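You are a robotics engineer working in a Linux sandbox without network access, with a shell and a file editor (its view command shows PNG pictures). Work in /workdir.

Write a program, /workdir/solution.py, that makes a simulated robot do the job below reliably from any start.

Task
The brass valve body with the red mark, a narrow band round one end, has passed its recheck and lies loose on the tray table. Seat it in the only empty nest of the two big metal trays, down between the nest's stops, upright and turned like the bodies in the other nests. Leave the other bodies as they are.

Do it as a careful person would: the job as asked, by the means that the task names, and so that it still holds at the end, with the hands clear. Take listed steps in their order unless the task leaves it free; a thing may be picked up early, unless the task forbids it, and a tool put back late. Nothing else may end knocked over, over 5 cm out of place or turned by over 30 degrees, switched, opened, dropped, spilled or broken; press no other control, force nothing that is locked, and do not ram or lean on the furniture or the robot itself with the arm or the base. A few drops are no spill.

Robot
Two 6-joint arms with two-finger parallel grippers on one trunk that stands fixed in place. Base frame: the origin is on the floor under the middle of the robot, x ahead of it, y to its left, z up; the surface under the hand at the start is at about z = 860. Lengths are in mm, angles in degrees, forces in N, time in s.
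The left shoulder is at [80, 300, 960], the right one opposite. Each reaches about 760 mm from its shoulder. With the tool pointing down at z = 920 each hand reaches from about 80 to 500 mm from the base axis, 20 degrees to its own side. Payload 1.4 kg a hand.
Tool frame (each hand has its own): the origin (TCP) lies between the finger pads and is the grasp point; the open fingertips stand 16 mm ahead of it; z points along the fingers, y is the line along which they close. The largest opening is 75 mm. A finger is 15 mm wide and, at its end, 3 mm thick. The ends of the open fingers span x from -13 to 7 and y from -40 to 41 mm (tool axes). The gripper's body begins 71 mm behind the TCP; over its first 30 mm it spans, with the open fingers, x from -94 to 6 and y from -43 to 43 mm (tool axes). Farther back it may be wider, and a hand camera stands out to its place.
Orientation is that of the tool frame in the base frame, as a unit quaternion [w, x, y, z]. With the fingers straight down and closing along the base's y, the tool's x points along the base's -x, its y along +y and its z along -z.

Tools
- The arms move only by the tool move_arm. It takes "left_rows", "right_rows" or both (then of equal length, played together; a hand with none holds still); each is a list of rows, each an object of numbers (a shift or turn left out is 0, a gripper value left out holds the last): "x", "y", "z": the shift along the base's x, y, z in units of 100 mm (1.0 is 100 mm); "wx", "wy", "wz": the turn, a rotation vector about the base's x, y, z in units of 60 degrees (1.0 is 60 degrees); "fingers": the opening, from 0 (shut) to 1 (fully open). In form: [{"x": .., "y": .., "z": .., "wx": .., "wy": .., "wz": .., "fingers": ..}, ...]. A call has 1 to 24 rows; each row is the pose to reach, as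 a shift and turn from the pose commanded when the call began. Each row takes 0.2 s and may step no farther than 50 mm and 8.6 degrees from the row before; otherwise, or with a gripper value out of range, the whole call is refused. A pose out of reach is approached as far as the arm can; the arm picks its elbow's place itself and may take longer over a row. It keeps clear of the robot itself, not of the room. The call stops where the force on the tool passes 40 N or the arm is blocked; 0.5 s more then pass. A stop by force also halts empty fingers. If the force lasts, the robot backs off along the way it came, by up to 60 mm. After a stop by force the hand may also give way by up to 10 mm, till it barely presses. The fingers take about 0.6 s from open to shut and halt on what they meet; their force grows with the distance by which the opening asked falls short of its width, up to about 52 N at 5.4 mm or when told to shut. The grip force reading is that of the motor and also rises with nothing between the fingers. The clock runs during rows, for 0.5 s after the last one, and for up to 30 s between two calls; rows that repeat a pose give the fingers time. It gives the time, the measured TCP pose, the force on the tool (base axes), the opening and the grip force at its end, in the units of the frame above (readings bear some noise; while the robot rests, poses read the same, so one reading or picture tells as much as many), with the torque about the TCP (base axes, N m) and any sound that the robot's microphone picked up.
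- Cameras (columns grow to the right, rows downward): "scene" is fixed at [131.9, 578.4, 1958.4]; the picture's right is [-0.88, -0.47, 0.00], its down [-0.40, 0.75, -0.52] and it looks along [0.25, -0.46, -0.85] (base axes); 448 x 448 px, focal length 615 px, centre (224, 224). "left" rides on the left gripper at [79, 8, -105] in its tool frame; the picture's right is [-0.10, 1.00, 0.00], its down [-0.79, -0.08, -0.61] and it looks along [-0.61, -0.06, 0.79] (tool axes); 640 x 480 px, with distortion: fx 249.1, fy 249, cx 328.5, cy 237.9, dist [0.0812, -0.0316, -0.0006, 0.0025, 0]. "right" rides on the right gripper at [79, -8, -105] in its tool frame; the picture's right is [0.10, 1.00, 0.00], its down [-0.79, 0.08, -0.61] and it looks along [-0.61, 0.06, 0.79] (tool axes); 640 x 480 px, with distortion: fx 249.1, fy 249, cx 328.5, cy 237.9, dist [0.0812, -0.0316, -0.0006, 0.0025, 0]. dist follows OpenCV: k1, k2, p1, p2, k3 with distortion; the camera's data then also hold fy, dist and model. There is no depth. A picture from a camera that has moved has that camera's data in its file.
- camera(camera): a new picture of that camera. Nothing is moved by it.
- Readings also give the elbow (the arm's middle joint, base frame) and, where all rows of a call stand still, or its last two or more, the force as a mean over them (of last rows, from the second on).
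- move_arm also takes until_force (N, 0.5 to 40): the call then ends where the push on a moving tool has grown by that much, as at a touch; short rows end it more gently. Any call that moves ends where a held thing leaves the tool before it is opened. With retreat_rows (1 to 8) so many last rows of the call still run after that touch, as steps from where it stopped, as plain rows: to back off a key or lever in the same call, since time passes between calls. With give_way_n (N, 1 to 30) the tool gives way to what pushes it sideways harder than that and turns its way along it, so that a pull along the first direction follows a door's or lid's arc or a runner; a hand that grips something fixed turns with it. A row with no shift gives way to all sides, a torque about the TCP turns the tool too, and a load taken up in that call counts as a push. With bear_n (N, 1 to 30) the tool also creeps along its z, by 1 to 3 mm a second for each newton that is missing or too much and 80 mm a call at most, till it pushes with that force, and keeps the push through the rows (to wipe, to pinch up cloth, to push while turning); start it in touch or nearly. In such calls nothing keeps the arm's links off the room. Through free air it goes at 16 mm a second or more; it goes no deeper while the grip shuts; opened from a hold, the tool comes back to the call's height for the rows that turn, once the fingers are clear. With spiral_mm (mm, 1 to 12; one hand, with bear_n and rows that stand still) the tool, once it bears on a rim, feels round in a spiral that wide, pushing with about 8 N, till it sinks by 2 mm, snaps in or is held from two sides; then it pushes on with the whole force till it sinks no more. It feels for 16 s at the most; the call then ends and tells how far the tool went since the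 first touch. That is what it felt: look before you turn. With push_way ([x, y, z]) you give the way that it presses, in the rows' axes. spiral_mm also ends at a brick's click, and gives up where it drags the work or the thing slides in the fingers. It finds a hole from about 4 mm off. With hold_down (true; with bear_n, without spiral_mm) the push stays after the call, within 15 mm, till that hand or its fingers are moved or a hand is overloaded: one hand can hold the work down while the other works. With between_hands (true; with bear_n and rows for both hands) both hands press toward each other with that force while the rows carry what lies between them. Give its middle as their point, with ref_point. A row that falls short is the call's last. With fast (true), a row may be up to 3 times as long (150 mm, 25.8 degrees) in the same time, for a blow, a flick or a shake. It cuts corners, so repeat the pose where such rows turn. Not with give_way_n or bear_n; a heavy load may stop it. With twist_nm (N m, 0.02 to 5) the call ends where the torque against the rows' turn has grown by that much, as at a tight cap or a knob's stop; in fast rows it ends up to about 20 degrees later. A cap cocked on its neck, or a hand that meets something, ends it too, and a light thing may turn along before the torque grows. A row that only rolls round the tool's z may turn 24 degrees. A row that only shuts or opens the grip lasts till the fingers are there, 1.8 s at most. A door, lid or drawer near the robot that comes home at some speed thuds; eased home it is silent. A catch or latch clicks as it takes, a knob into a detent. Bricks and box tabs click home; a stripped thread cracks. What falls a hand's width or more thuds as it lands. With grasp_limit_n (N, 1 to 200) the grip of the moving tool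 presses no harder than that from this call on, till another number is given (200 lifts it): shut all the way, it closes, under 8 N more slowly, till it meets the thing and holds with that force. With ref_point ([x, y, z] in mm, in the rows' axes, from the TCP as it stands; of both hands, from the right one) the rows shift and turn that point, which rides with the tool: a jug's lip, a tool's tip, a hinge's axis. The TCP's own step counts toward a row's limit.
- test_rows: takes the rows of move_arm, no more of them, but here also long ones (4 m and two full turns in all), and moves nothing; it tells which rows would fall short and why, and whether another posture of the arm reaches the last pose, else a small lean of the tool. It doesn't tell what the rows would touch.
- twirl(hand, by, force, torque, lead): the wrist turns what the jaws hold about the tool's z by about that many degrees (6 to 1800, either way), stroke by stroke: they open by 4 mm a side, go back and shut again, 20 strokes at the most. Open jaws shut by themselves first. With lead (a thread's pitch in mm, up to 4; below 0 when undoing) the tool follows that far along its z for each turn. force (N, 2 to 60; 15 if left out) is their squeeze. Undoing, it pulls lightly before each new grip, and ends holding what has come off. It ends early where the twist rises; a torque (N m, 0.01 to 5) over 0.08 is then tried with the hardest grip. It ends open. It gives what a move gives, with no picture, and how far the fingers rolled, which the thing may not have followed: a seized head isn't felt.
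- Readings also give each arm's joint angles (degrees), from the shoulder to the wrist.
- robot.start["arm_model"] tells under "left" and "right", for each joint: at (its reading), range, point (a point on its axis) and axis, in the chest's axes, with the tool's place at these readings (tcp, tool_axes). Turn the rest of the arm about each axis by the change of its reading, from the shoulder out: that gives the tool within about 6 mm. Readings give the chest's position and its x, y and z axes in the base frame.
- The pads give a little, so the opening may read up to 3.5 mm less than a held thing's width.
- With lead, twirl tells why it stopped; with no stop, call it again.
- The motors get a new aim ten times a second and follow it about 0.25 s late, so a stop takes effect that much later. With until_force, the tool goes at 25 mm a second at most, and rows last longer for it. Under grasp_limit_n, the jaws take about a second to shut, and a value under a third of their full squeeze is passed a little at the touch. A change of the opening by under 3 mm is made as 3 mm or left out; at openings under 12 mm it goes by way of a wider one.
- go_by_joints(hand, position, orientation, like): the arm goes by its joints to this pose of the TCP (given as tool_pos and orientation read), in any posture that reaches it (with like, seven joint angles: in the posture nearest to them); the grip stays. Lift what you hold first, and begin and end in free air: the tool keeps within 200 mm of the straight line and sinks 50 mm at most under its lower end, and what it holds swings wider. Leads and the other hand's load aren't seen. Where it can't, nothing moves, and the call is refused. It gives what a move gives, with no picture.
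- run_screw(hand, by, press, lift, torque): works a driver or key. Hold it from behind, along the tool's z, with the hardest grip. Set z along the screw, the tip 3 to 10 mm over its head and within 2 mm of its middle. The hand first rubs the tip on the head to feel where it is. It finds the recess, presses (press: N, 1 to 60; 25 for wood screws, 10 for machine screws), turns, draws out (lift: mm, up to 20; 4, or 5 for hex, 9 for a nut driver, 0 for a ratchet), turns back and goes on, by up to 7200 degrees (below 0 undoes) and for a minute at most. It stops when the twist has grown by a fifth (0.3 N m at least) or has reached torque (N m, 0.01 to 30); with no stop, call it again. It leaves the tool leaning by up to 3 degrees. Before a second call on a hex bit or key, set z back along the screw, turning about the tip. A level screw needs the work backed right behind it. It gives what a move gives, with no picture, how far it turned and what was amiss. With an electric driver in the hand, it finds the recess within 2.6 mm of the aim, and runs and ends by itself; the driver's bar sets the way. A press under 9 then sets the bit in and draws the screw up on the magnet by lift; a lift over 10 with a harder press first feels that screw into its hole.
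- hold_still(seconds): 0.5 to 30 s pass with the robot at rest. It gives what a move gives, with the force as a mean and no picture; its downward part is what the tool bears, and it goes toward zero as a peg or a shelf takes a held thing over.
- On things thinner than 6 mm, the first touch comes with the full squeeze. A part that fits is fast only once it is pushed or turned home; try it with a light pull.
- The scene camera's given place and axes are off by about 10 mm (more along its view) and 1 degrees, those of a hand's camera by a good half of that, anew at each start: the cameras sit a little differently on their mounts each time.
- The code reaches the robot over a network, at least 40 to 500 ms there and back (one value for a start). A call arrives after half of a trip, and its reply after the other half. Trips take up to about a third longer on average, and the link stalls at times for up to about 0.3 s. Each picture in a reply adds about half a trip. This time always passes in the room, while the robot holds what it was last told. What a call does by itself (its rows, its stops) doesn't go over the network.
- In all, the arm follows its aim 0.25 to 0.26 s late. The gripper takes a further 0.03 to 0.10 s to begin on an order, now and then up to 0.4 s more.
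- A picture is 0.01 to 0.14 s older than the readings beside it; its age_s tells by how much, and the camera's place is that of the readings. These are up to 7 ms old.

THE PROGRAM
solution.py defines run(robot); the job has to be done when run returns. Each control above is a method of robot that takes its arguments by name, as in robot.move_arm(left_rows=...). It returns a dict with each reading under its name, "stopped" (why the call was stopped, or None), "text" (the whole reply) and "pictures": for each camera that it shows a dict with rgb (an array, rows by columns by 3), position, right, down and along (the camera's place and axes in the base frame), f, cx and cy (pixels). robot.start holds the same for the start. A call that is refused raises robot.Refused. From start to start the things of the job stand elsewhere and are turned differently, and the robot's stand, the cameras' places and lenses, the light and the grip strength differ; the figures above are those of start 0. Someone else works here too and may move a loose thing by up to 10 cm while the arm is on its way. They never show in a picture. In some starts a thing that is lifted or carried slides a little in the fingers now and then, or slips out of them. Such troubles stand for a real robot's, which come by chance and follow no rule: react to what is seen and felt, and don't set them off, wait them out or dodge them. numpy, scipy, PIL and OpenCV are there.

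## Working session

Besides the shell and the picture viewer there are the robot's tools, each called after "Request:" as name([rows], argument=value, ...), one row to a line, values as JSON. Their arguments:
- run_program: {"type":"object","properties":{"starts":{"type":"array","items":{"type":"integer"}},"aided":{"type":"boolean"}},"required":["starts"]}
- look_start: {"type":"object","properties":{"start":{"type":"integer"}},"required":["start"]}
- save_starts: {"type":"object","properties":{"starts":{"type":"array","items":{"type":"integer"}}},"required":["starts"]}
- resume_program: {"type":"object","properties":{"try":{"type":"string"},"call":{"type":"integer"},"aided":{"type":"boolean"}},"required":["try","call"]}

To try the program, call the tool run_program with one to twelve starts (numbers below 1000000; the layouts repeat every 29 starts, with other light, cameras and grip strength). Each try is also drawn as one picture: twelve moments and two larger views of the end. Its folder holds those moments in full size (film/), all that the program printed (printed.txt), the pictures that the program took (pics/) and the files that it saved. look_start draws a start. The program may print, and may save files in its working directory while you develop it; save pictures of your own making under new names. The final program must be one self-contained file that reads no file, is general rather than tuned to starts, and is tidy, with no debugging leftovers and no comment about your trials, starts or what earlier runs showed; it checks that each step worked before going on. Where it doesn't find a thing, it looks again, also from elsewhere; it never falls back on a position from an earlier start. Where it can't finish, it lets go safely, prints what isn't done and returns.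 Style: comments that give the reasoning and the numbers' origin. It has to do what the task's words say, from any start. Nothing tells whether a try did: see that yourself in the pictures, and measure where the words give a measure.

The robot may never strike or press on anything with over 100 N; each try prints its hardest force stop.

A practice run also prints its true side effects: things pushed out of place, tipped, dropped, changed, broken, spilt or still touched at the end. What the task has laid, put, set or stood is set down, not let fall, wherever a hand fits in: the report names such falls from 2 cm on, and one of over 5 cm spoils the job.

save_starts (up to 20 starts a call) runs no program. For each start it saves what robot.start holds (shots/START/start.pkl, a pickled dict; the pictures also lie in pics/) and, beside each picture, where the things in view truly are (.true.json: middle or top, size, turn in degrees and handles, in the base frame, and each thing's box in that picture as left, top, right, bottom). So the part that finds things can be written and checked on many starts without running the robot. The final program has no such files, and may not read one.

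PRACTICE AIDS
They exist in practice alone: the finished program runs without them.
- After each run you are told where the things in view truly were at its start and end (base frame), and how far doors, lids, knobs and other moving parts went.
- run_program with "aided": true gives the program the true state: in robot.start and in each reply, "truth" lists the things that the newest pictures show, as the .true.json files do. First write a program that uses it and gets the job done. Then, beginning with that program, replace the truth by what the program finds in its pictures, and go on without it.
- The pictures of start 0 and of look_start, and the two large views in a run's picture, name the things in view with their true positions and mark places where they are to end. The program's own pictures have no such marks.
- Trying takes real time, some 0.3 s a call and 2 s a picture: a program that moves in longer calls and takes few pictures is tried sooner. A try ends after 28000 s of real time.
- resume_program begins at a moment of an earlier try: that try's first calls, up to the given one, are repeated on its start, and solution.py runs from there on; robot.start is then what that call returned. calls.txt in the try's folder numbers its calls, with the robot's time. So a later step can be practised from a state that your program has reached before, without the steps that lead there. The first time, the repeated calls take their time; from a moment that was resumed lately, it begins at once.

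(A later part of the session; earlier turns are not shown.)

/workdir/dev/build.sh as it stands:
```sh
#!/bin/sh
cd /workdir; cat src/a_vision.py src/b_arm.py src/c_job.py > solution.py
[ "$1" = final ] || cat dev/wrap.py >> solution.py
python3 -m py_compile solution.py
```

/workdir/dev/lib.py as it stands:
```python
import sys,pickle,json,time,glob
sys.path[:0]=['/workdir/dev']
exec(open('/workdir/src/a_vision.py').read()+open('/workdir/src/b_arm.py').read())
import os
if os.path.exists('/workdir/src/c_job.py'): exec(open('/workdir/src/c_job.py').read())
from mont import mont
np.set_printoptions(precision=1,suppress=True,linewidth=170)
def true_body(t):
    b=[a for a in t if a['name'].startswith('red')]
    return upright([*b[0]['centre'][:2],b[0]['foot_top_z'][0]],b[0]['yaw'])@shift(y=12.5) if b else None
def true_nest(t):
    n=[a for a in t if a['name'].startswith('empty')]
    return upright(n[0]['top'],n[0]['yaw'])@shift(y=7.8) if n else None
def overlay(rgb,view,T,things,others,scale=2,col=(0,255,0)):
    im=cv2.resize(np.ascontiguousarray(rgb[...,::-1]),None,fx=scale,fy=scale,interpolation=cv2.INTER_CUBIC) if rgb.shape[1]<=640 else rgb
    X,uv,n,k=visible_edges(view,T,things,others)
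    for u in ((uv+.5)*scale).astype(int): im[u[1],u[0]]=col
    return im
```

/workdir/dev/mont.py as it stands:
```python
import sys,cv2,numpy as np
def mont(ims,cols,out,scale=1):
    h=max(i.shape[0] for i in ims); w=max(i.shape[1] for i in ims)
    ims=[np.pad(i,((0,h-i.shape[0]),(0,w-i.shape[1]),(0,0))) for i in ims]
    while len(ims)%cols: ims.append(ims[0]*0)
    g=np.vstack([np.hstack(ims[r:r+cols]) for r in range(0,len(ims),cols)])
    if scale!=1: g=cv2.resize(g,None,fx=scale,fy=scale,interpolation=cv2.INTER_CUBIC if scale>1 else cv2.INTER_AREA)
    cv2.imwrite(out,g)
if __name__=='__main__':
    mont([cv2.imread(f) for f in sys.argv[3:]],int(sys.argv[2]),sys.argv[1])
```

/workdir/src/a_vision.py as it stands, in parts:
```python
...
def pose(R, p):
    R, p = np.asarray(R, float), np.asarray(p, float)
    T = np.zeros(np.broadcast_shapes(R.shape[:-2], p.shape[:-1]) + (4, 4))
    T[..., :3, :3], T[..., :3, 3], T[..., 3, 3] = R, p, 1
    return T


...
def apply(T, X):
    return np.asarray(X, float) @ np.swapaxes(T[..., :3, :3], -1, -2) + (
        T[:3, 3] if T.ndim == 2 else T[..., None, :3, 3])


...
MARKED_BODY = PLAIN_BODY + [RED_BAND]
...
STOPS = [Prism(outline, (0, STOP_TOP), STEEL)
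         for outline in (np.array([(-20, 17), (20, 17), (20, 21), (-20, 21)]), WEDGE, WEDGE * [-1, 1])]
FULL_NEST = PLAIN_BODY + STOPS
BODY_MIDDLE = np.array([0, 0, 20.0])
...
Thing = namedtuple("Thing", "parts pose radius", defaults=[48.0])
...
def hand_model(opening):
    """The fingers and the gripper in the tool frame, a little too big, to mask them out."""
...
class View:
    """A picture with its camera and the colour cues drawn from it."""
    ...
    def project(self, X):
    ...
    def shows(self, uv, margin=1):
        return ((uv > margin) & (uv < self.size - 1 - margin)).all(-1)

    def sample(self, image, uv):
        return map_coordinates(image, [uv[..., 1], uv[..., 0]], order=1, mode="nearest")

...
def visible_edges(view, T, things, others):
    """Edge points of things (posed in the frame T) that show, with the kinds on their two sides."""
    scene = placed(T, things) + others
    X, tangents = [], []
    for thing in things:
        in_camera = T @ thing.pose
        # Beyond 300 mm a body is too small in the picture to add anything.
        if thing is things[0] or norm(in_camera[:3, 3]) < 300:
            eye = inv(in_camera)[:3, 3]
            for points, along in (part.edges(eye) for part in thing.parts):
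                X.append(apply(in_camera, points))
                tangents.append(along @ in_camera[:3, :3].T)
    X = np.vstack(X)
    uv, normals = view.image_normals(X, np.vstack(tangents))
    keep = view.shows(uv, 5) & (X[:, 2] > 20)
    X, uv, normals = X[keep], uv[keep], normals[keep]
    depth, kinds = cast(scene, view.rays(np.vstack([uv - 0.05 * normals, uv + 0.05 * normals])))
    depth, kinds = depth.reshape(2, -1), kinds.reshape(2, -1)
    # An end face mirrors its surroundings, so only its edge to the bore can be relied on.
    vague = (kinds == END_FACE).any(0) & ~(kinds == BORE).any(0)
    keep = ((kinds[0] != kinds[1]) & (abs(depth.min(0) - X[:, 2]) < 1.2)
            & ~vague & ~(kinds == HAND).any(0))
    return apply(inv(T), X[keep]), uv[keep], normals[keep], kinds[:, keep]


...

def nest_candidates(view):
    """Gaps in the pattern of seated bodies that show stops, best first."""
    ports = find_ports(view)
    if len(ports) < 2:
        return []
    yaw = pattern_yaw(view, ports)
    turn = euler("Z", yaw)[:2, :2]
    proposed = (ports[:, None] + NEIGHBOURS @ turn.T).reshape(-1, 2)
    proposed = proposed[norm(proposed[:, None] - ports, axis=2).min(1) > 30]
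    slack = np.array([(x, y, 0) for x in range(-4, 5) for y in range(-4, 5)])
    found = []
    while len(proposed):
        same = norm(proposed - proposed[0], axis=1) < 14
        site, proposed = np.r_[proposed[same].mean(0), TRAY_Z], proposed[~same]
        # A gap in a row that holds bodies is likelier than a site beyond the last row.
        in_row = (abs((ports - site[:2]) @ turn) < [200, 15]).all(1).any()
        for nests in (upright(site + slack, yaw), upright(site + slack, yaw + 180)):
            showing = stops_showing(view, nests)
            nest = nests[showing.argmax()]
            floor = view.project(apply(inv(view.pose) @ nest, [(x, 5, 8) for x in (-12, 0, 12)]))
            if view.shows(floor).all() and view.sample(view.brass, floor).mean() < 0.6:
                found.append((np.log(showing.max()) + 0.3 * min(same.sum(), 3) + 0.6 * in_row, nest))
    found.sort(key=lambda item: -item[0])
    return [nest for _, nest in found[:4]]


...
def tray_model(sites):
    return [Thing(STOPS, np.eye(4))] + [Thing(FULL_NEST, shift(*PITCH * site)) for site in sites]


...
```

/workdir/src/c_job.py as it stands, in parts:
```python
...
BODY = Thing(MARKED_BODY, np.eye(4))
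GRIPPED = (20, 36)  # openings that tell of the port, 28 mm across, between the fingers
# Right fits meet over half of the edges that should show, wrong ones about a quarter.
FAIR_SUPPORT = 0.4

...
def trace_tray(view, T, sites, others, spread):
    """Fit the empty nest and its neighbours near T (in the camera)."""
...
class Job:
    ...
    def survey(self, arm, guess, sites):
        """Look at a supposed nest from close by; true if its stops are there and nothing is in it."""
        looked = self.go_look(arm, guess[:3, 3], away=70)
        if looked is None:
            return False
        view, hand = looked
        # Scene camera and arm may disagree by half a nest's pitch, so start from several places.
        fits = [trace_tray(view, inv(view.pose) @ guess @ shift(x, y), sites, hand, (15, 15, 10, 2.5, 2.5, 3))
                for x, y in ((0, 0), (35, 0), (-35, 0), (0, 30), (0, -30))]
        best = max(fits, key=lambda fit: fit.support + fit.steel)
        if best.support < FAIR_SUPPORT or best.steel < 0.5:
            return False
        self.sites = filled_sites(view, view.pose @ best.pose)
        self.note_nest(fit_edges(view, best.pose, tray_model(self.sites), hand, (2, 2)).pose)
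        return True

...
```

```bash
cd /workdir; cat runs/008_start5/trace.txt | cut -c1-220
cat > dev/ov.py <<'E'
# overlays of logged fits: python3 dev/ov.py run idx...   (scale via env S)
exec(open('/workdir/dev/lib.py').read())
def others_of(spec):
    out=[]
    for k,p in spec:
        if isinstance(k,tuple):
            op=2*(abs(k[1][np.argmax(k[1][:,1]),3])+2); out.append(hand_model(op)._replace(pose=p))
        else: out.append(Thing({3:STOPS,len(FULL_NEST):FULL_NEST,len(MARKED_BODY):MARKED_BODY}[k],p))
    return out
def load(run): return pickle.load(open(glob.glob(f'/workdir/runs/{run}*/log.pkl')[0],'rb'))
def entry(L,i):
    e=L[i]; pic=L[e[1]][2]; v=View(pic); v.pose=e[2]
    return pic,v,e[3],e[4],others_of(e[5]),([BODY] if e[0]=='body' else tray_model(e[7])),e[6]
if __name__=='__main__' and len(sys.argv)>2:
    L=load(sys.argv[1]); ims=[]; S=float(os.environ.get('S',1))
    for i in map(int,sys.argv[2:]):
        if L[i][0]=='pic': ims.append(cv2.resize(L[i][2]['rgb'][::-1,::-1,::-1] if L[i][1]!='scene' else L[i][2]['rgb'][...,::-1],None,fx=S,fy=S)); continue
        pic,v,T0,T,oth,things,_=entry(L,i)
        im=overlay(pic['rgb'],v,T,things,oth,S)[::-1,::-1]
        if S>1.4:
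            c=(v.size-v.project(apply(T,BODY_MIDDLE)))*S; x,y=np.clip(c-[350,250],0,v.size*S-[700,500]).astype(int); im=im[y:y+500,x:x+700]
        ims.append(im)
    mont(ims,2 if len(ims)<=4 else 3,'/workdir/dev/a.png')
E
```

```text
  move l [396.9 303.1 970.6] [-0. -0.] err [ 0.   0.7 -0.4] 0.2 q [ 0. 24. 63. 92. -0.  0.] sag [ 0.   0.   0.1 -0.1  0.   0. ] w 74.9 F [-3.0, -0.6, -1.8] 
  move l [300. 380. 990.] [18. 15.] err [-0.2  1.   1. ] 0.6 q [19. -9. 96. 78.  1.  1.] sag [-0.5  0.3 -0.   0.1 -0.5 -0.3] w 74.9 F [5.5, 1.0, 2.5] 
  move r [ 394.9 -299.7  970.6] [ 0.5 -0.7] err [-0.6  0.4 -0.8] 0.4 q [ 0. 25. 63. 93.  0. -0.] sag [ 0.   0.   0.  -0.2  0.   0. ] w 74.9 F [-3.9, 0.3, -1.3] 
  move r [ 300. -380.  990.] [-18.  15.] err [ 0.1 -0.7  1.4] 0.5 q [-18.  -9.  96.  78.  -0.  -1.] sag [ 0.   0.3  0.1 -0.1 -0.1  0.3] w 74.9 F [3.9, 0.7, 1.6] 
#pic 4 call 5 scene ([441.0, 19.0, 885.0], 78.0, 0)
  move l [573.1  86.1 990. ] [-22.6  40. ] err [-2.4 -4.2 -5.7] 0.9 q [-23.  40.  42.  59.  -1.  -0.] sag [ 0.2 -0.3  0.2 -0.3  0.2 -0. ] w 74.9 F [-6.6, 4.0, -4.4] 
#pic 6 call 7 left ([441.0, 19.0, 885.0], 78.0, 0)
  tray 7 sup 0.0 steel 0.84 moved [19.1 -3.1  0.8  0.2 -0.6  1.6] sites 13
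  tray 8 sup 0.0 steel 0.84 moved [-15.8  -2.9   0.8   0.2  -0.6   1.5] sites 13
  tray 9 sup 0.0 steel 0.85 moved [54.1 -3.   0.8  0.2 -0.7  1.6] sites 13
  tray 10 sup 0.0 steel 0.83 moved [ 19.2 -32.8   0.9   0.2  -0.7   1.6] sites 13
  tray 11 sup 0.0 steel 0.85 moved [19.1 26.9  0.7  0.2 -0.6  1.6] sites 13
  move l [573.9  88.6 990. ] [-22.4  40. ] err [ 0.6  1.3 -2.2] 0.5 q [-22.  39.  42.  59.   0.   0.] sag [ 0.1 -0.8  0.7 -0.8  0.2 -0.2] w 74.9 F [4.1, -2.6, 0.2] 
#pic 13 call 9 left ([441.0, 19.0, 885.0], 78.0, 0)
  tray 14 sup 0.0 steel 0.33 moved [-13.3  19.8  -4.5   2.   -3.4  -0.3] sites 13
  tray 15 sup 0.0 steel 0.34 moved [-49.5   7.   -0.8  -0.4   1.7   3.4] sites 13
  tray 16 sup 0.0 steel 0.33 moved [21.4 16.  -5.5 -3.2 -2.5 -3.1] sites 13
  tray 17 sup 0.0 steel 0.34 moved [-14.1 -15.4  -4.4  -3.9  -3.7  -3.8] sites 13
  tray 18 sup 0.0 steel 0.33 moved [-15.2  37.9  -0.4  -3.8  -2.9  -1.9] sites 13
  move l [300. 380. 990.] [18. 15.] err [-0.5 -1.1  1.9] 1.5 q [ 18. -10.  97.  77.   0.   0.] sag [ 0.1  0.7 -0.3  0.1 -0.1 -0.1] w 74.9 F [3.2, -0.1, 1.2] 
  move r [ 549.9 -177.9  990. ] [14. 30.] err [-0.   0.8 -5.1] 0.6 q [14. 36. 44. 71. -0.  0.] sag [-0.  -0.2 -0.1 -0.  -0.   0. ] w 74.9 F [-6.7, -1.8, -2.4] 
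#pic 21 call 12 right ([441.0, 19.0, 885.0], 78.0, 0)
  tray 22 sup 0.0 steel 0.39 moved [ 5.2  6.6 -7.1 -0.   0.3  4.8] sites 11
  tray 23 sup 0.0 steel 0.35 moved [-30.8   0.8 -11.6  -1.6   2.4   1.9] sites 11
  tray 24 sup 0.0 steel 0.36 moved [ 41.7  -5.3 -16.3  -3.4   1.9   2.6] sites 11
  tray 25 sup 0.0 steel 0.35 moved [  3.8 -28.3 -10.7  -1.6   2.6   1.8] sites 11
  tray 26 sup 0.0 steel 0.33 moved [  4.5  29.  -13.   -2.1   2.2   2.2] sites 11
  move r [534.5 -76.4 990. ] [25.2 40. ] err [-0.9 -0.4  0.9] 0.4 q [25. 30. 57. 53. -0. -0.] sag [ 0.   0.  -0.3 -0.   0.2  0.4] w 74.9 F [8.6, 3.7, 2.4] 
#pic 28 call 14 right ([441.0, 19.0, 885.0], 78.0, 0)
  tray 29 sup 0.0 steel 0.24 moved [ 17.4  -1.3 -16.3  -4.9   2.1   2.6] sites 12
  tray 30 sup 0.0 steel 0.19 moved [-18.6  -2.5 -18.3  -2.4   3.6   0.8] sites 12
  tray 31 sup 0.0 steel 0.2 moved [ 47.9  -3.  -17.1  -5.2   2.3   2.1] sites 12
  tray 32 sup 0.0 steel 0.21 moved [ 16.  -27.5 -13.9  -3.7   1.1   3.9] sites 12
  tray 33 sup 0.0 steel 0.22 moved [ 15.7  24.6 -16.5  -2.3   2.    2.1] sites 12
  move r [ 300. -380.  990.] [-18.  15.] err [ 0.7 -1.1  2.9] 0.7 q [-19.  -9.  95.  78.  -0.  -0.] sag [ 0.3  0.2  0.2 -0.2  0.2  0.1] w 74.9 F [1.6, -0.1, 0.5] 
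  move l [ 480.  150. 1090.] [-0. 30.] err [ 1.9  0.3 -6.1] 1.0 q [-22.  32.  26.  94. -10. -19.] sag [-0.2 -0.2 -0.  -0.1 -0.3  0.1] w 74.9 F [-10.0, 5.3, -8.3] 
#pic 36 call 17 left ([441.0, 19.0, 885.0], 78.0, 0)
  move l [300. 380. 990.] [18. 15.] err [2.4 1.1 4. ] 1.0 q [18. -9. 95. 78. -0.  1.] sag [-0.1  0.1  0.5  0.  -0.1  0. ] w 74.9 F [4.6, 0.3, 1.7] 
  move r [ 532.6 -115.   990. ] [21.4 40. ] err [-1.5  0.7 -4.7] 0.7 q [21. 26. 64. 51. -0. -0.] sag [ 0.1 -0.  -0.3 -0.1  0.3  0.4] w 74.9 F [-9.2, -4.0, -2.7] 
#pic 39 call 20 right ([441.0, 19.0, 885.0], 78.0, 0)
  tray 40 sup 0.0 steel 0.4 moved [ -8.4  38.  -16.6   1.6   1.5   5.8] sites 11
  tray 41 sup 0.0 steel 0.32 moved [ -2.   19.1 -15.1   3.    3.4   4. ] sites 11
  tray 42 sup 0.0 steel 0.37 moved [ 25.4  40.8 -14.4   2.2   2.    5.1] sites 11
  tray 43 sup 0.0 steel 0.42 moved [ -5.5  11.7 -14.1   2.3   2.2   4.8] sites 11
  tray 44 sup 0.0 steel 0.47 moved [11.  -6.7 -0.8  0.6 -3.4 -0.2] sites 11
  move r [ 533.2 -120.8  990. ] [20.7 40. ] err [ 0.3  1.5 -0.8] 0.3 q [21. 25. 64. 51.  0.  0.] sag [ 0.  -0.1 -0.4  0.2  0.3 -0. ] w 74.9 F [3.2, 1.7, 0.5] 
#pic 46 call 22 right ([441.0, 19.0, 885.0], 78.0, 0)
  tray 47 sup 0.0 steel 0.2 moved [  9.3 -45.8  -6.1  -3.3  -3.3   1.8] sites 11
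  tray 48 sup 0.0 steel 0.22 moved [-29.1 -43.6  -8.   -3.3  -3.8   1.1] sites 11
  tray 49 sup 0.0 steel 0.24 moved [  9.5  -9.  -21.4   2.9  -7.4   3.9] sites 11
  tray 50 sup 0.0 steel 0.62 moved [-6.3  7.1  1.3 -2.1  0.1  0.6] sites 11
  tray 51 sup 0.0 steel 0.21 moved [  2.9 -15.3  -5.5  -2.9   2.2   0.4] sites 11
  move r [ 673.6 -385.2  990. ] [-7.9 50. ] err [-0.  -0.6  1.3] 0.5 q [-8. 48. 32. 50.  1.  0.] sag [-0.1 -0.5  0.7 -0.7 -0.3 -0. ] w 74.9 F [-10.4, 1.6, -3.9] 
#pic 53 call 24 right ([441.0, 19.0, 885.0], 78.0, 0)
  tray 54 sup 0.48 steel 0.57 moved [ 10.  -18.1 -17.9   3.    0.7   4.2] sites 25
  tray 55 sup 0.49 steel 0.54 moved [-25.  -18.1 -17.9   3.    0.8   4.2] sites 25
  tray 56 sup 0.22 steel 0.53 moved [-16.2  -3.4  -7.2   1.8  -2.4  -4.1] sites 25
  tray 57 sup 0.46 steel 0.59 moved [ 10.1 -47.7 -17.8   2.9   0.3   4.3] sites 25
  tray 58 sup 0.49 steel 0.52 moved [  8.2  11.1 -17.4   2.3   0.7   3.3] sites 25
  calib [-0.   0.4 -0.8 -2.3 -0.9  1.2] mount [ 4.5  6.2 -3.1  0.3 -0.1  0.3] seen [ 876.1 -396.3  880.1] 90.9 tilt 0.2
  move r [ 300. -380.  990.] [-18.  15.] err [0.2 1.2 0.4] 1.2 q [-18. -10.  97.  79.   1.  -2.] sag [-0.2  0.6 -0.2  0.3 -0.  -0. ] w 74.9 F [3.3, -0.9, 1.4] 
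#pic 60 call 26 scene ([441.0, 19.0, 885.0], 78.0, 0)
```

```bash
cd /workdir; python3 - <<'E'
s=open('src/a_vision.py').read()
s=s.replace('''        # Beyond 300 mm a body is too small in the picture to add anything.
        if thing is things[0] or norm(in_camera[:3, 3]) < 300:''','''        # The rows far behind the first thing are mostly hidden, and only cost time.
        if norm(in_camera[:3, 3]) < norm(T[:3, 3]) + 130:''')
s=s.replace('''def nest_candidates(view):''','''def floor_is_bare(view, nest):
    """Whether the picture shows a nest's floor where the run would lie, and no brass on it."""
    floor = view.project(apply(inv(view.pose) @ nest, [(x, 5, 8) for x in (-24, -12, 0, 12, 24)]))
    return view.shows(floor).all() and view.sample(view.brass, floor).mean() < 0.6


def nest_candidates(view):''')
s=s.replace('''            floor = view.project(apply(inv(view.pose) @ nest, [(x, 5, 8) for x in (-12, 0, 12)]))
            if view.shows(floor).all() and view.sample(view.brass, floor).mean() < 0.6:
''','''            if floor_is_bare(view, nest):
''')
open('src/a_vision.py','w').write(s)
s=open('src/c_job.py').read()
s=s.replace('''        if best.support < FAIR_SUPPORT or best.steel < 0.5:
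''','''        if best.support < FAIR_SUPPORT or best.steel < 0.55 or not floor_is_bare(view, view.pose @ best.pose):
''')
open('src/c_job.py','w').write(s)
E
dev/build.sh; cat > dev/t12.py <<'E'
import sys; sys.argv=sys.argv[:1]
exec(open('/workdir/dev/ov.py').read())
L=load('008_start5')
for i in (7,14,22,29,44,50,54):
    pic,v,T0,T,oth,things,spread=entry(L,i); t=time.time(); f=trace_tray(v,T0,L[i][7],oth,spread); print(i,round(f.support,2),round(f.steel,2),floor_is_bare(v,v.pose@f.pose),round(time.time()-t,1))
E
python3 dev/t12.py; S=2 python3 dev/ov.py 008_start5 7 54
```

```text
7 0.51 0.89 True 0.8
14 0.43 0.22 True 0.7
22 0.64 0.18 True 0.7
29 0.54 0.2 True 1.0
44 0.22 0.55 False 0.7
50 0.19 0.39 False 0.7
54 0.35 0.52 False 2.5
```

View /workdir/dev/a.png

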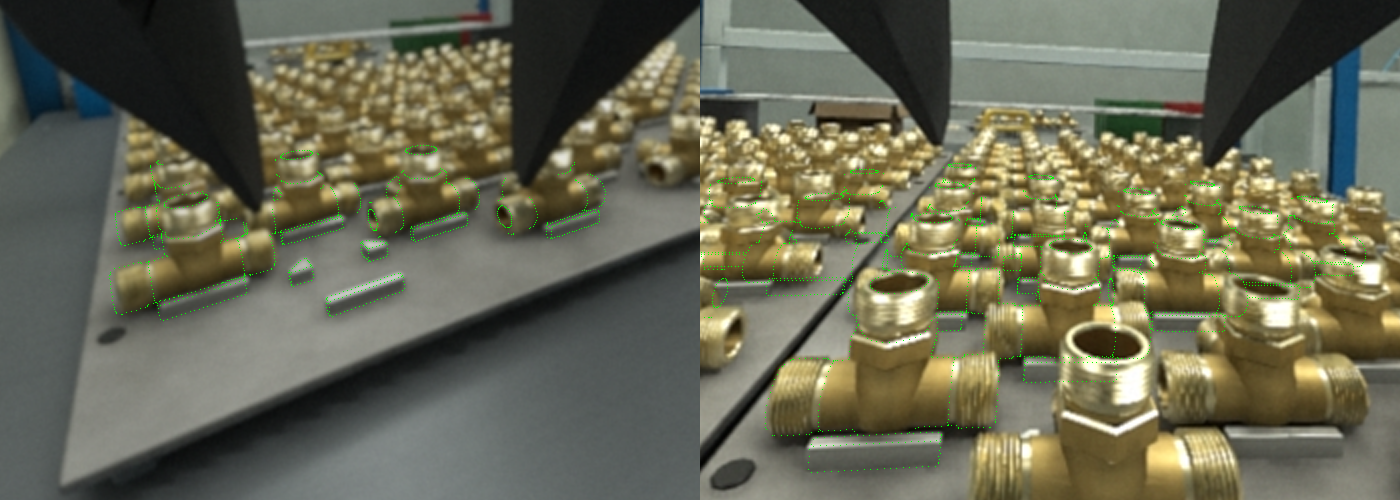

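```bash
cd /workdir; python3 - <<'E'
s=open('src/c_job.py').read()
s=s.replace('''# Right fits meet over half of the edges that should show, wrong ones about a quarter.
FAIR_SUPPORT = 0.4''','''# Right fits meet half or more of the edges that should show, wrong ones about a fifth.
FAIR_SUPPORT = 0.3''').replace("best.steel < 0.55","best.steel < 0.6")
open('src/c_job.py','w').write(s)
E
dev/build.sh
```

```text
(no output)
```

Request:
run_program(starts=[5], aided=true)

```text
start 5: the program ran to its end; ended at 534 s after 308 calls; force stops 0; side effects: none; picture: runs/009_start5/film.png
truly, at the start (base frame, mm): red-marked valve body middle [441.0, 19.0, 885.0], turned 78.0 degrees; empty tray nest top [691.0, 61.0, 880.0], turned 90.0 degrees; brass valve body middle [696.0, -218.0, 905.0], turned 92.0 degrees; brass valve body middle [696.0, -401.0, 905.0], turned 90.0 degrees; brass valve body middle [740.0, -331.0, 905.0], turned 91.0 degrees; brass valve body middle [696.0, -78.0, 905.0], turned 91.0 degrees; brass valve body middle [740.0, -149.0, 905.0], turned 89.0 degrees; brass valve body middle [740.0, 131.0, 905.0], turned 92.0 degrees; brass valve body middle [740.0, -472.0, 905.0], turned 89.0 degrees; brass valve body middle [696.0, -542.0, 905.0], turned 88.0 degrees; brass valve body middle [785.0, -219.0, 905.0], turned 88.0 degrees; brass valve body middle [830.0, -332.0, 905.0], turned 91.0 degrees; brass valve body middle [785.0, -80.0, 905.0], turned 89.0 degrees; brass valve body middle [740.0, -9.0, 905.0], turned 91.0 degrees
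truly, at the end (base frame, mm): red-marked valve body middle [543.0, 67.0, 886.0], turned 74.0 degrees; empty tray nest top [691.0, 61.0, 880.0], turned 90.0 degrees; brass valve body middle [696.0, -401.0, 905.0], turned 90.0 degrees; brass valve body middle [696.0, -542.0, 905.0], turned 88.0 degrees; brass valve body middle [696.0, -218.0, 905.0], turned 92.0 degrees; brass valve body middle [740.0, -331.0, 905.0], turned 91.0 degrees
Starting over: stopped in row 5 (left hand): the held thing left the tool; the commanded pose is now the measured one
Starting over: the body is not seen in the fingers
Starting over: the body is not seen in the fingers
Starting over: stopped in row 11 (left hand): the held thing left the tool; the commanded pose is now the measured one
Starting over: the body is not seen in the fingers
Starting over: the body is not seen in the fingers
Starting over: the body is not seen in the fingers
Starting over: the body is not seen in the fingers
Starting over: the body is not seen in the fingers
Starting over: stopped in row 4 (left hand): the held thing left the tool; the commanded pose is now the measured one
Starting over: the body is not seen in the fingers
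Not done: the marked body is not seated; it would not go into the nest
picks 11 pics 67 []
```

```bash
cd /workdir; cat $(ls -d runs/* | tail -1)/trace.txt | cut -c1-200 | tail -n +5 | head -120
```

```text
#pic 4 call 5 scene ([441.0, 19.0, 885.0], 78.0, 0)
  move l [573.1  86.1 990. ] [-22.6  40. ] err [-1.4 -1.6 -5.5] 0.9 q [-23.  40.  42.  59.  -0.  -0.] sag [ 0.1 -0.3  0.1 -0.3  0.1  0. ] w 74.9 F [-9.8, 5.4, -5.8] 
#pic 6 call 7 left ([441.0, 19.0, 885.0], 78.0, 0)
  tray 7 sup 0.52 steel 0.87 moved [17.5 -7.9 -2.8 -0.7 -0.2  0.7] sites 13
  tray 8 sup 0.52 steel 0.87 moved [-17.5  -7.9  -2.8  -0.7  -0.2   0.7] sites 13
  tray 9 sup 0.53 steel 0.87 moved [52.5 -7.9 -2.8 -0.7 -0.2  0.7] sites 13
  tray 10 sup 0.53 steel 0.87 moved [ 17.5 -37.9  -2.8  -0.7  -0.2   0.7] sites 13
  tray 11 sup 0.52 steel 0.87 moved [17.5 22.1 -2.8 -0.7 -0.2  0.7] sites 13
  calib [ 0.  -0.7  0.   1.1  0.4 -0.3] mount [-5.5  9.1 -4.3  1.2 -0.2  0.3] seen [681.5  59.4 879.9] 90.2 tilt 0.1
  move l [300. 380. 990.] [18. 15.] err [-0.1  0.6  1.7] 1.0 q [19. -9. 96. 76.  0.  1.] sag [-0.1  0.5 -0.2  0.1 -0.2 -0.5] w 74.9 F [2.9, -0.2, 1.9] 
#pic 13 call 9 scene ([441.0, 19.0, 885.0], 78.0, 0)
PLAN body [435.  15. 860.] 72 left turn 250 lean 56 nest
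  move l [419.2  27.3 970. ] [-38.  30.] err [-0.1 -2.  -4.8] 0.7 q [-37.  23.  69.  58.  -0.   1.] sag [ 0.1 -0.3  0.   0.1  0.  -0. ] w 74.9 F [-5.0, 4.4, -3.5] 
#pic 15 call 11 left ([441.0, 19.0, 885.0], 78.0, 0)
  body 16 score 1.56 sup 0.67 band 0.7272727272727273 moved [ 3.5 11.   3.   1.1 -0.4  6.5] at [425.6  21.7 863. ] 78.5
  body 17 score 1.56 sup 0.67 band 0.7045454545454546 moved [11.4  3.   3.   1.1 -0.4  6.6] at [425.6  21.8 863. ] 78.6
  body 18 score 0.0 sup 0.25 band 0.0 moved [ -5.   19.3 -19.9  16.3  -5.1   0.7] at [452.4 -10.6 840.1] -155.3
  body 19 score 0.0 sup 0.23 band 0.0 moved [-7.1  6.2 -7.8 13.1  1.5 -9.1] at [446.8  19.2 852.2] -69.2
  calib [ 0.  -1.   1.1 -0.   0.3 -0.2] mount [-5.7  9.  -4.3  1.1 -0.2  0.3] seen [426.5  21.7 860.6] 78.5 tilt 0.8
PLAN body [426.5  21.7 860.6] 79 left turn 250 lean 56 nest
  move l [422.7  24.  932.3] [-31.5  56. ] err [0.3 0.4 3. ] 0.3 q [-39.   9. 108.   7.  -7.  -4.] sag [ 0.1  0.1  0.1 -0.1  0.2  0. ] w 74.9 F [2.6, -0.6, -0.3] 
  move l [422.7  24.  932.3] [-31.5  56. ] err [-0.7 -0.2 -2.9] 0.4 q [-39.  10. 108.   6.  -6.  -4.] sag [ 0.  -0.2 -0.   0.1 -0.2 -0.1] w 74.9 F [0.0, 0.9, 1.5] 
  move l [422.7  24.  932.3] [-31.5  56. ] err [-1.1  0.8 -0.9] 0.3 q [-39.   9. 108.   7.  -6.  -4.] sag [-0.1 -0.1 -0.2 -0.1 -0.4  0.1] w 74.9 F [1.2, 0.3, -1.9] 
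#pic 23 call 15 left ([441.0, 19.0, 885.0], 78.0, 0)
  body 24 score 1.37 sup 0.55 band 0.6818181818181818 moved [-0.9 -2.6  0.3 -1.1  0.6  0.1] at [428.8  20.4 860.9] 78.6
  calib [ 0.  -1.3  1.5  0.2  0.4  0. ] mount [-6.   9.1 -4.3  1.2 -0.1  0.2] seen [426.7  21.9 860.3] 78.3 tilt 1.0
  move l [422.9  24.2 902. ] [-31.7  56. ] err [2.2 1.  1.1] 0.6 q [-39.  14. 111.  -1.  -7.  -4.] sag [-0.2 -0.2  0.1 -0.3  0.1  0. ] w 74.9 F [-0.9, 0.0, 1.8] 
  move l [422.9  24.2 902. ] [-31.7  56. ] err [-0.3 -2.7  1.3] 0.5 q [-39.  13. 111.  -1.  -6.  -4.] sag [ 0.1 -0.2  0.2  0.  -0.1  0. ] w 74.9 F [2.5, -2.3, -1.3] 
  move l [422.9  24.2 902. ] [-31.7  56. ] err [ 0.9  2.9 -0.9] 0.2 q [-39.  13. 112.  -1.  -7.  -4.] sag [-0.3 -0.2 -0.1  0.3 -0.1 -0.3] w 74.9 F [2.1, -3.2, -0.2] 
  move l [422.9  24.2 902. ] [-31.7  56. ] err [-2.3  0.1 -1.5] 0.6 q [-39.  13. 111.  -0.  -7.  -4.] sag [-0.1 -0.2 -0.2 -0.3 -0.1  0. ] w 74.9 F [-3.3, 2.7, -1.0] 
#pic 29 call 20 left ([441.0, 19.0, 885.0], 78.0, 0)
  body 30 score 1.36 sup 0.52 band 0.46511627906976744 moved [0.1 2.  0.9 0.4 0.1 1.1] at [424.7  22.4 861.1] 79.5
  calib [ 0.  -1.2  1.4  0.3  0.4  0.1] mount [-6.1  8.9 -4.2  1.1 -0.   0.2] seen [424.8  22.6 860.7] 79.4 tilt 0.4
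  fingers 0 28.1 57.0 [420.8  24.4 900.2]
  move l [420.8  24.4 922.2] [-31.6  55.4] err [ -8.    6.3 -14.2] 3.1 q [-39.  11. 110.   7.  -7.  -4.] sag [-0.1 -0.7 -0.9 -2.1 -0.1  0.1] w 28.1 F [-2.4, 2.1, -5.7] 
STOPPED stopped in row 5 (left hand): the held thing left the tool; the commanded pose is now the measured one clock: 51.5
left_tool_pos: [432.6, 15.6, 932.8]
left_orientation: [0.464, 0.235, 0.844, -0.131]
left_ft_force: [-0.4, 0.2, 0.1]
left_moment: [0.04, 0.04, -0.03]
left_gripper_width: 0.0
left_grasp_force: 41.7
left_joint angles: [39.3, 10.6, 0.0, 121.8, -9.9, 96.7, 4.5]
left_elbow: [113.1, 256.0, 1218
  fingers 1 74.9 0.1 [422.4  22.2 925.6]
  move l [392.   40.9 970.6] [-31.7  55.6] err [ -5.8   4.6 -11.6] 2.2 q [-40.  -1. 110.  17.  -7.  -5.] sag [-0.2 -0.4 -0.2 -1.3 -0.2  0.2] w 74.9 F [4.4, -3.7, 0.8] 
PLAN body [431.5  16.8 860. ] 79 left turn 250 lean 56 nest
  move l [378.7  50.2 970.6] [-31.6  53.4] err [-2.3  1.3 -3.7] 0.4 q [-41.  -4. 111.  20.  -8.  -5.] sag [-0.1 -0.3 -0.9 -1.1 -0.2  0.2] w 74.9 F [1.4, -0.7, -0.9] 
  move l [414.3  27.  970. ] [-30.6  30. ] err [ -2.8   1.8 -11.4] 1.6 q [-38.  23.  70.  58.  -4.  -7.] sag [-0.1 -1.  -2.  -0.8 -0.5 -0. ] w 74.9 F [-6.6, 6.1, -3.1] 
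#pic 35 call 29 left ([436.0, 21.0, 885.0], 75.0, 0)
  body 36 score 1.63 sup 0.78 band 0.7575757575757576 moved [ 8.  12.2 -1.2  1.6 -0.2 -4.3] at [421.   26.9 858.8] 75.1
  body 37 score 1.64 sup 0.77 band 0.7727272727272727 moved [ 9.5  3.6 -1.2  1.6 -0.1  3.1] at [421.   26.9 858.8] 75.1
  body 38 score 0.0 sup 0.22 band 0.0 moved [-8.6 10.6 -6.3 14.9  1.4 -4. ] at [441.4  29.6 853.7] -64.0
  body 39 score 0.0 sup 0.29 band 0.0 moved [-11.6  27.  -29.1  16.9  -5.4   1.2] at [453.   -8.2 830.9] -154.8
  calib [ 0.  -1.2  1.3  0.4  0.1 -0.2] mount [-6.1  9.  -4.2  1.1 -0.   0.2] seen [421.9  27.8 859.4] 75.5 tilt 1.5
PLAN body [421.9  27.8 859.4] 76 left turn 250 lean 56 nest
  move l [418.2  30.3 931.1] [-34.5  56. ] err [ 2.7 -0.5  9.1] 0.8 q [-38.   8. 109.   7.  -3.  -2.] sag [-0.1 -0.4 -0.8 -2.   0.1  0.1] w 74.9 F [2.8, -3.4, -0.2] 
  move l [418.2  30.3 931.1] [-34.5  56. ] err [ 1.9  0.9 -3.2] 0.2 q [-38.   9. 110.   5.  -3.  -1.] sag [-0.4 -1.  -0.8 -1.6 -0.1 -0.2] w 74.9 F [-1.7, 0.1, 2.1] 
  move l [418.2  30.3 931.1] [-34.5  56. ] err [-2.4  0.1  0.6] 0.3 q [-38.   8. 110.   6.  -3.  -2.] sag [-0.2 -0.6 -0.8 -1.8  0.1  0.2] w 74.9 F [2.8, -1.6, -0.2] 
  move l [418.2  30.3 931.1] [-34.5  56. ] err [-0.4  1.  -4.3] 0.5 q [-38.   9. 110.   5.  -3.  -1.] sag [-0.3 -0.9 -1.2 -1.4 -0.2 -0.2] w 74.9 F [-3.2, 1.8, -0.8] 
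#pic 44 call 34 left ([436.0, 21.0, 885.0], 75.0, 0)
  body 45 score 1.32 sup 0.52 band 0.627906976744186 moved [-1.9 -1.7  0.4 -1.7  0.5 -0.3] at [423.   25.5 859.8] 75.3
  calib [ 0.  -1.   0.8  0.8  0.1 -0.2] mount [-6.1  8.9 -4.2  1.1 -0.   0.2] seen [423.4  24.9 859.9] 75.2 tilt 1.6
  move l [419.8  27.4 901.6] [-34.8  56. ] err [-0.4 -2.3  0.2] 0.3 q [-38.  12. 113.  -2.  -3.  -2.] sag [-0.1 -1.1 -0.9 -1.6 -0.3  0. ] w 74.9 F [1.2, -0.8, 2.1] 
  move l [419.8  27.4 901.6] [-34.8  56. ] err [2.5 1.4 1.8] 0.6 q [-38.  12. 113.  -2.  -3.  -1.] sag [-0.3 -1.1 -0.6 -1.6  0.  -0.2] w 74.9 F [4.2, -2.6, -0.5] 
  move l [419.8  27.4 901.6] [-34.8  56. ] err [-1.  -1.1 -0.6] 0.5 q [-38.  12. 114.  -3.  -2.  -1.] sag [-0.2 -1.1 -1.  -1.  -0.3 -0.3] w 74.9 F [1.7, -0.3, 0.3] 
#pic 49 call 38 left ([436.0, 21.0, 885.0], 75.0, 0)
  body 50 score 1.37 sup 0.53 band 0.5476190476190477 moved [-2.5  1.3  1.2 -0.3  0.4  0.4] at [421.5  22.8 861.1] 75.7
  calib [ 0.  -1.   0.8  0.9  0.1 -0.1] mount [-6.1  8.9 -4.2  1.1 -0.   0.2] seen [421.3  23.2 860.6] 75.6 tilt 0.3
  fingers 0 28.1 57.0 [418.1  26.5 900.3]
  move l [418.1  26.5 922.3] [-35.2  56. ] err [-11.5   7.8 -17.4] 3.8 q [-38.  10. 112.   5.  -2.  -2.] sag [-0.2 -1.4 -2.2 -3.3 -0.3 -0.3] w 28.1 F [1.6, 0.8, -5.9] 
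  move l [418.1  26.5 922.3] [-35.2  56. ] err [0.4 2.9 1.1] 0.7 q [-38.   9. 111.   4.  -3.  -2.] sag [-0.4 -1.1 -2.  -4.3  0.1 -0.3] w 28.1 F [0.6, -0.4, -4.5] 
  move l [418.1  26.5 922.3] [-35.2  56. ] err [-0.8 -4.4  0.7] 0.7 q [-38.  10. 111.   3.  -2.  -2.] sag [ 0.  -1.3 -1.6 -4.1 -0.2 -0.3] w 28.1 F [-1.4, 1.0, -0.6] 
  move l [418.1  26.5 922.3] [-35.2  56. ] err [ 1.1  2.1 -1.2] 0.4 q [-38.   9. 111.   3.  -2.  -2.] sag [-0.3 -1.4 -1.7 -4.2 -0.2 -0.3] w 28.1 F [-0.5, -1.7, -3.4] 
#pic 55 call 44 left ([434.0, 21.0, 905.0], 75.0, 0)
  body 56 score 0.0 sup 0.34 band 0.0 moved [-2.1  0.6  0.6 14.6 -0.1  4.6] at [420.4  23.4 881. ] 80.6
  move l [418.7  28.7 920.9] [-34.8  55.7] err [ 0.2 -0.   0.7] 0.1 q [-38.   9. 111.   3.  -2.  -2.] sag [-0.3 -1.4 -1.7 -4.2 -0.2 -0.4] w 28.1 F [3.4, -4.1, -2.2] 
  move l [418.8  28.6 922.7] [-34.8  55.8] err [-0.3  0.7  1.1] 0.3 q [-38.   9. 111.   3.  -3.  -2.] sag [-0.2 -1.2 -1.8 -4.2 -0.2 -0.4] w 28.1 F [0.6, -1.3, -4.2] 
  move l [418.8  28.6 897.7] [-34.8  55.8] err [ 3.1 -1.9  3.1] 0.7 q [-38.  13. 113.  -3.  -3.  -2.] sag [-0.2 -1.2 -1.8 -4.2 -0.2 -0.4] w 28.1 F [-0.1, -0.3, 1.3] press
  move l [418.8  28.6 887.7] [-34.8  55.8] err [ 8.5 -6.3 13.1] 2.8 q [-38.  14. 114.  -7.  -2.  -1.] sag [-0.2 -1.2 -1.8 -4.2 -0.2 -0.4] w 28.1 F [-0.3, 0.2, 3.2] press
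  fingers 1 74.9 0.1 [427.4  22.5 901. ]
  move l [379.6  55.9 970.6] [-35.   58.6] err [-3.   2.4  0.8] 0.2 q [-38.  -8. 118.  11.  -3.  -2.] sag [-0.1 -0.1 -1.  -1.4 -0.1 -0.2] w 74.9 F [2.5, -0.8, -0.9] 
PLAN body [431.8  17.8 860. ] 76 left turn 250 lean 56 nest
  move l [415.3  29.1 970. ] [-34.3  30. ] err [  0.1   1.3 -11.1] 1.0 q [-37.  22.  71.  57.  -2.  -3.] sag [-0.3 -0.9 -2.1 -0.4 -0.3 -0.2] w 74.9 F [-3.4, 3.3, -1.4] 
#pic 63 call 53 left ([445.0, 14.0, 885.0], 75.0, 0)
  body 64 score 1.56 sup 0.68 band 0.7254901960784313 moved [ 3.1  1.5 -1.2  1.1 -0.4  0.3] at [431.2  21.2 858.8] 76.0
  body 65 score 0.0 sup 0.23 band 0.0 moved [ -7.1  18.  -19.9  12.9  -3.8  -1.2] at [455.6  -5.8 840.1] -157.2
  body 66 score 1.56 sup 0.7 band 0.7254901960784313 moved [ 3.3  1.  -1.2  1.1 -0.6 -7.9] at [431.1  21.2 858.8] 76.1
  body 67 score 0.0 sup 0.19 band 0.0 moved [-5.7  7.7 -2.3 14.3 -3.3 -4.9] at [450.7  21.6 857.7] -64.9
  calib [ 0.  -1.1  1.   0.9  0.1 -0.1] mount [-6.1  8.9 -4.2  1.1 -0.   0.2] seen [430.7  21.4 859.4] 76.1 tilt 1.2
PLAN body [430.7  21.4 859.4] 76 left turn 250 lean 56 nest
  move l [427.1  23.9 931.1] [-33.9  56. ] err [ 1.2 -2.2  7.4] 0.6 q [-38.  10. 107.   7.  -4.  -2.] sag [ 0.1 -0.6 -0.8 -1.8  0.5 -0.2] w 74.9 F [5.0, -3.7, 0.7] 
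  move l [427.1  23.9 931.1] [-33.9  56. ] err [ 0.2 -1.2 -2.5] 0.5 q [-38.  11. 108.   4.  -3.  -2.] sag [-0.  -1.  -1.  -1.1 -0.1 -0.2] w 74.9 F [-1.5, 0.6, 1.5] 
  move l [427.1  23.9 931.1] [-33.9  56. ] err [-1.6  0.5  0.6] 0.2 q [-38.  10. 108.   6.  -3.  -2.] sag [ 0.  -0.6 -1.1 -1.5 -0.1 -0.1] w 74.9 F [1.6, -1.9, -1.8] 
#pic 71 call 57 left ([445.0, 14.0, 885.0], 75.0, 0)
  body 72 score 1.33 sup 0.53 band 0.6888888888888889 moved [-2.9 -1.7  1.  -1.5  0.3 -0.5] at [431.7  18.2 860.4] 75.6
  calib [ 0.  -1.   0.7  1.2  0.1 -0.2] mount [-6.1  8.9 -4.2  1.1 -0.   0.2] seen [431.4  18.1 860.1] 75.6 tilt 1.3
  move l [427.8  20.6 901.8] [-34.4  56. ] err [ 0.4  0.1 -2.8] 0.6 q [-38.  15. 111.  -2.  -3.  -2.] sag [ 0.  -1.2 -0.8 -1.9  0.1 -0. ] w 74.9 F [1.8, -1.3, 4.0] 
  move l [427.8  20.6 901.8] [-34.4  56. ] err [1.1 0.4 2.8] 0.6 q [-38.  14. 111.  -2.  -3.  -2.] sag [ 0.  -0.8 -0.9 -1.5 -0.1 -0.2] w 74.9 F [2.2, -2.7, -0.8] 
  move l [427.8  20.6 901.8] [-34.4  56. ] err [-0.2  0.4 -1.6] 0.4 q [-38.  14. 111.  -2.  -3.  -2.] sag [ 0.  -1.  -0.9 -1.6  0.1  0.1] w 74.9 F [-2.4, 2.5, 0.7] 
#pic 76 call 61 left ([445.0, 14.0, 885.0], 75.0, 0)
  body 77 score 1.37 sup 0.52 band 0.4883720930232558 moved [ 0.3  0.6  0.4 -0.7 -0.   0.8] at [430.9  18.6 860.5] 76.4
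  calib [ 0.  -0.9  0.5  1.4  0.1 -0.3] mount [-6.1  8.9 -4.2  1.1 -0.   0.2] seen [431.2  18.2 860.3] 76.4 tilt 0.6
  fingers 0 28.1 56.7 [427.8  20.8 899.9]
  move l [427.8  20.8 921.9] [-33.9  55.6] err [ -9.3   8.1 -16.4] 3.4 q [-38.  12. 110.   5.  -3.  -2.] sag [ 0.  -1.4 -2.1 -3.5  0.1  0.1] w 28.1 F [0.5, -1.0, -5.8] 
  move l [427.8  20.8 921.9] [-33.9  55.6] err [-0.6  0.5  2.4] 0.3 q [-38.  11. 108.   4.  -3.  -2.] sag [-0.1 -1.  -1.8 -4.4 -0.1  0.3] w 28.1 F [3.4, -2.6, -4.5] 
#pic 80 call 65 left ([445.0, 15.0, 909.0], 75.0, 0)
  body 81 score 1.36 sup 0.57 band 0.5227272727272727 moved [-1.2  0.4 -0.2 12.   0.3 -1.9] at [430.1  17.8 884.5] 74.8
  HOLD [ 2.5 11.9 38.1] [-108.2    3.9   66.9] in nest 
  move l [558.8  62.7 935.9] [-17.9  63.5] err [-0.6  3.3 -4.4] 0.7 q [-28.  27.  91.  -1. -11.  -1.] sag [-0.4 -1.2 -2.1 -4.5 -0.3  0.4] w 28.1 F [-4.7, 3.0, -1.4] 
  move l [558.8  62.7 935.9] [-17.9  63.5] err [-0.6  0.3 -1.2] 0.2 q [-29.  27.  91.  -2. -12.  -1.] sag [-0.4 -1.1 -2.4 -4.4 -0.5  0.2] w 28.1 F [1.9, -0.6, -6.0] 
#pic 84 call 68 left ([579.0, 63.0, 921.0], 91.0, 9)
  body 85 score 1.34 sup 0.54 band 0.46808510638297873 moved [ 0.1 -0.3 -0.1 -1.6  0.  -0.7] at [568.3  61.4 896.7] 89.7
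  tray 86 sup 0.51 steel 0.94 moved [ 0.3 -3.3  2.4  0.8  0.4  0.6] sites 13
  calib [ 0.  -0.4  0.3  0.6  0.1  0.1] mount [-6.1  8.9 -4.2  1.1 -0.   0.2] seen [685.2  61.5 880.5] 91.0 tilt 0.5
  HOLD [ 2.2 11.2 38.5] [-107.6    3.5   65.4] in nest [  1.1 113.9  15.    0.5  -1.3  -1.4]
  move l [676.3  62.9 939.5] [-16.8  61.9] err [-1.3  0.6  1.5] 0.5 q [-23.  49.  50.  18.  -7.   0.] sag [-0.3 -0.6 -3.3 -3.8 -0.1 -0.1] w 28.1 F [-8.0, 2.9, -2.2] 
  move l [676.3  62.9 939.5] [-16.8  61.9] err [-0.1 -0.3  0.3] 0.4 q [-23.  50.  49.  19.  -7.  -0.] sag [-0.4 -0.6 -3.  -4.2 -0.4  0.2] w 28.1 F [-8.1, 2.5, -3.2] 
#pic 89 call 71 left ([692.0, 62.0, 924.0], 92.0, 6)
  body 90 score 1.25 sup 0.41 band 0.5714285714285714 moved [-1.9 -4.  -0.7 -3.9  0.8 -2.6] at [688.7  59.2 899.7] 88.4
```

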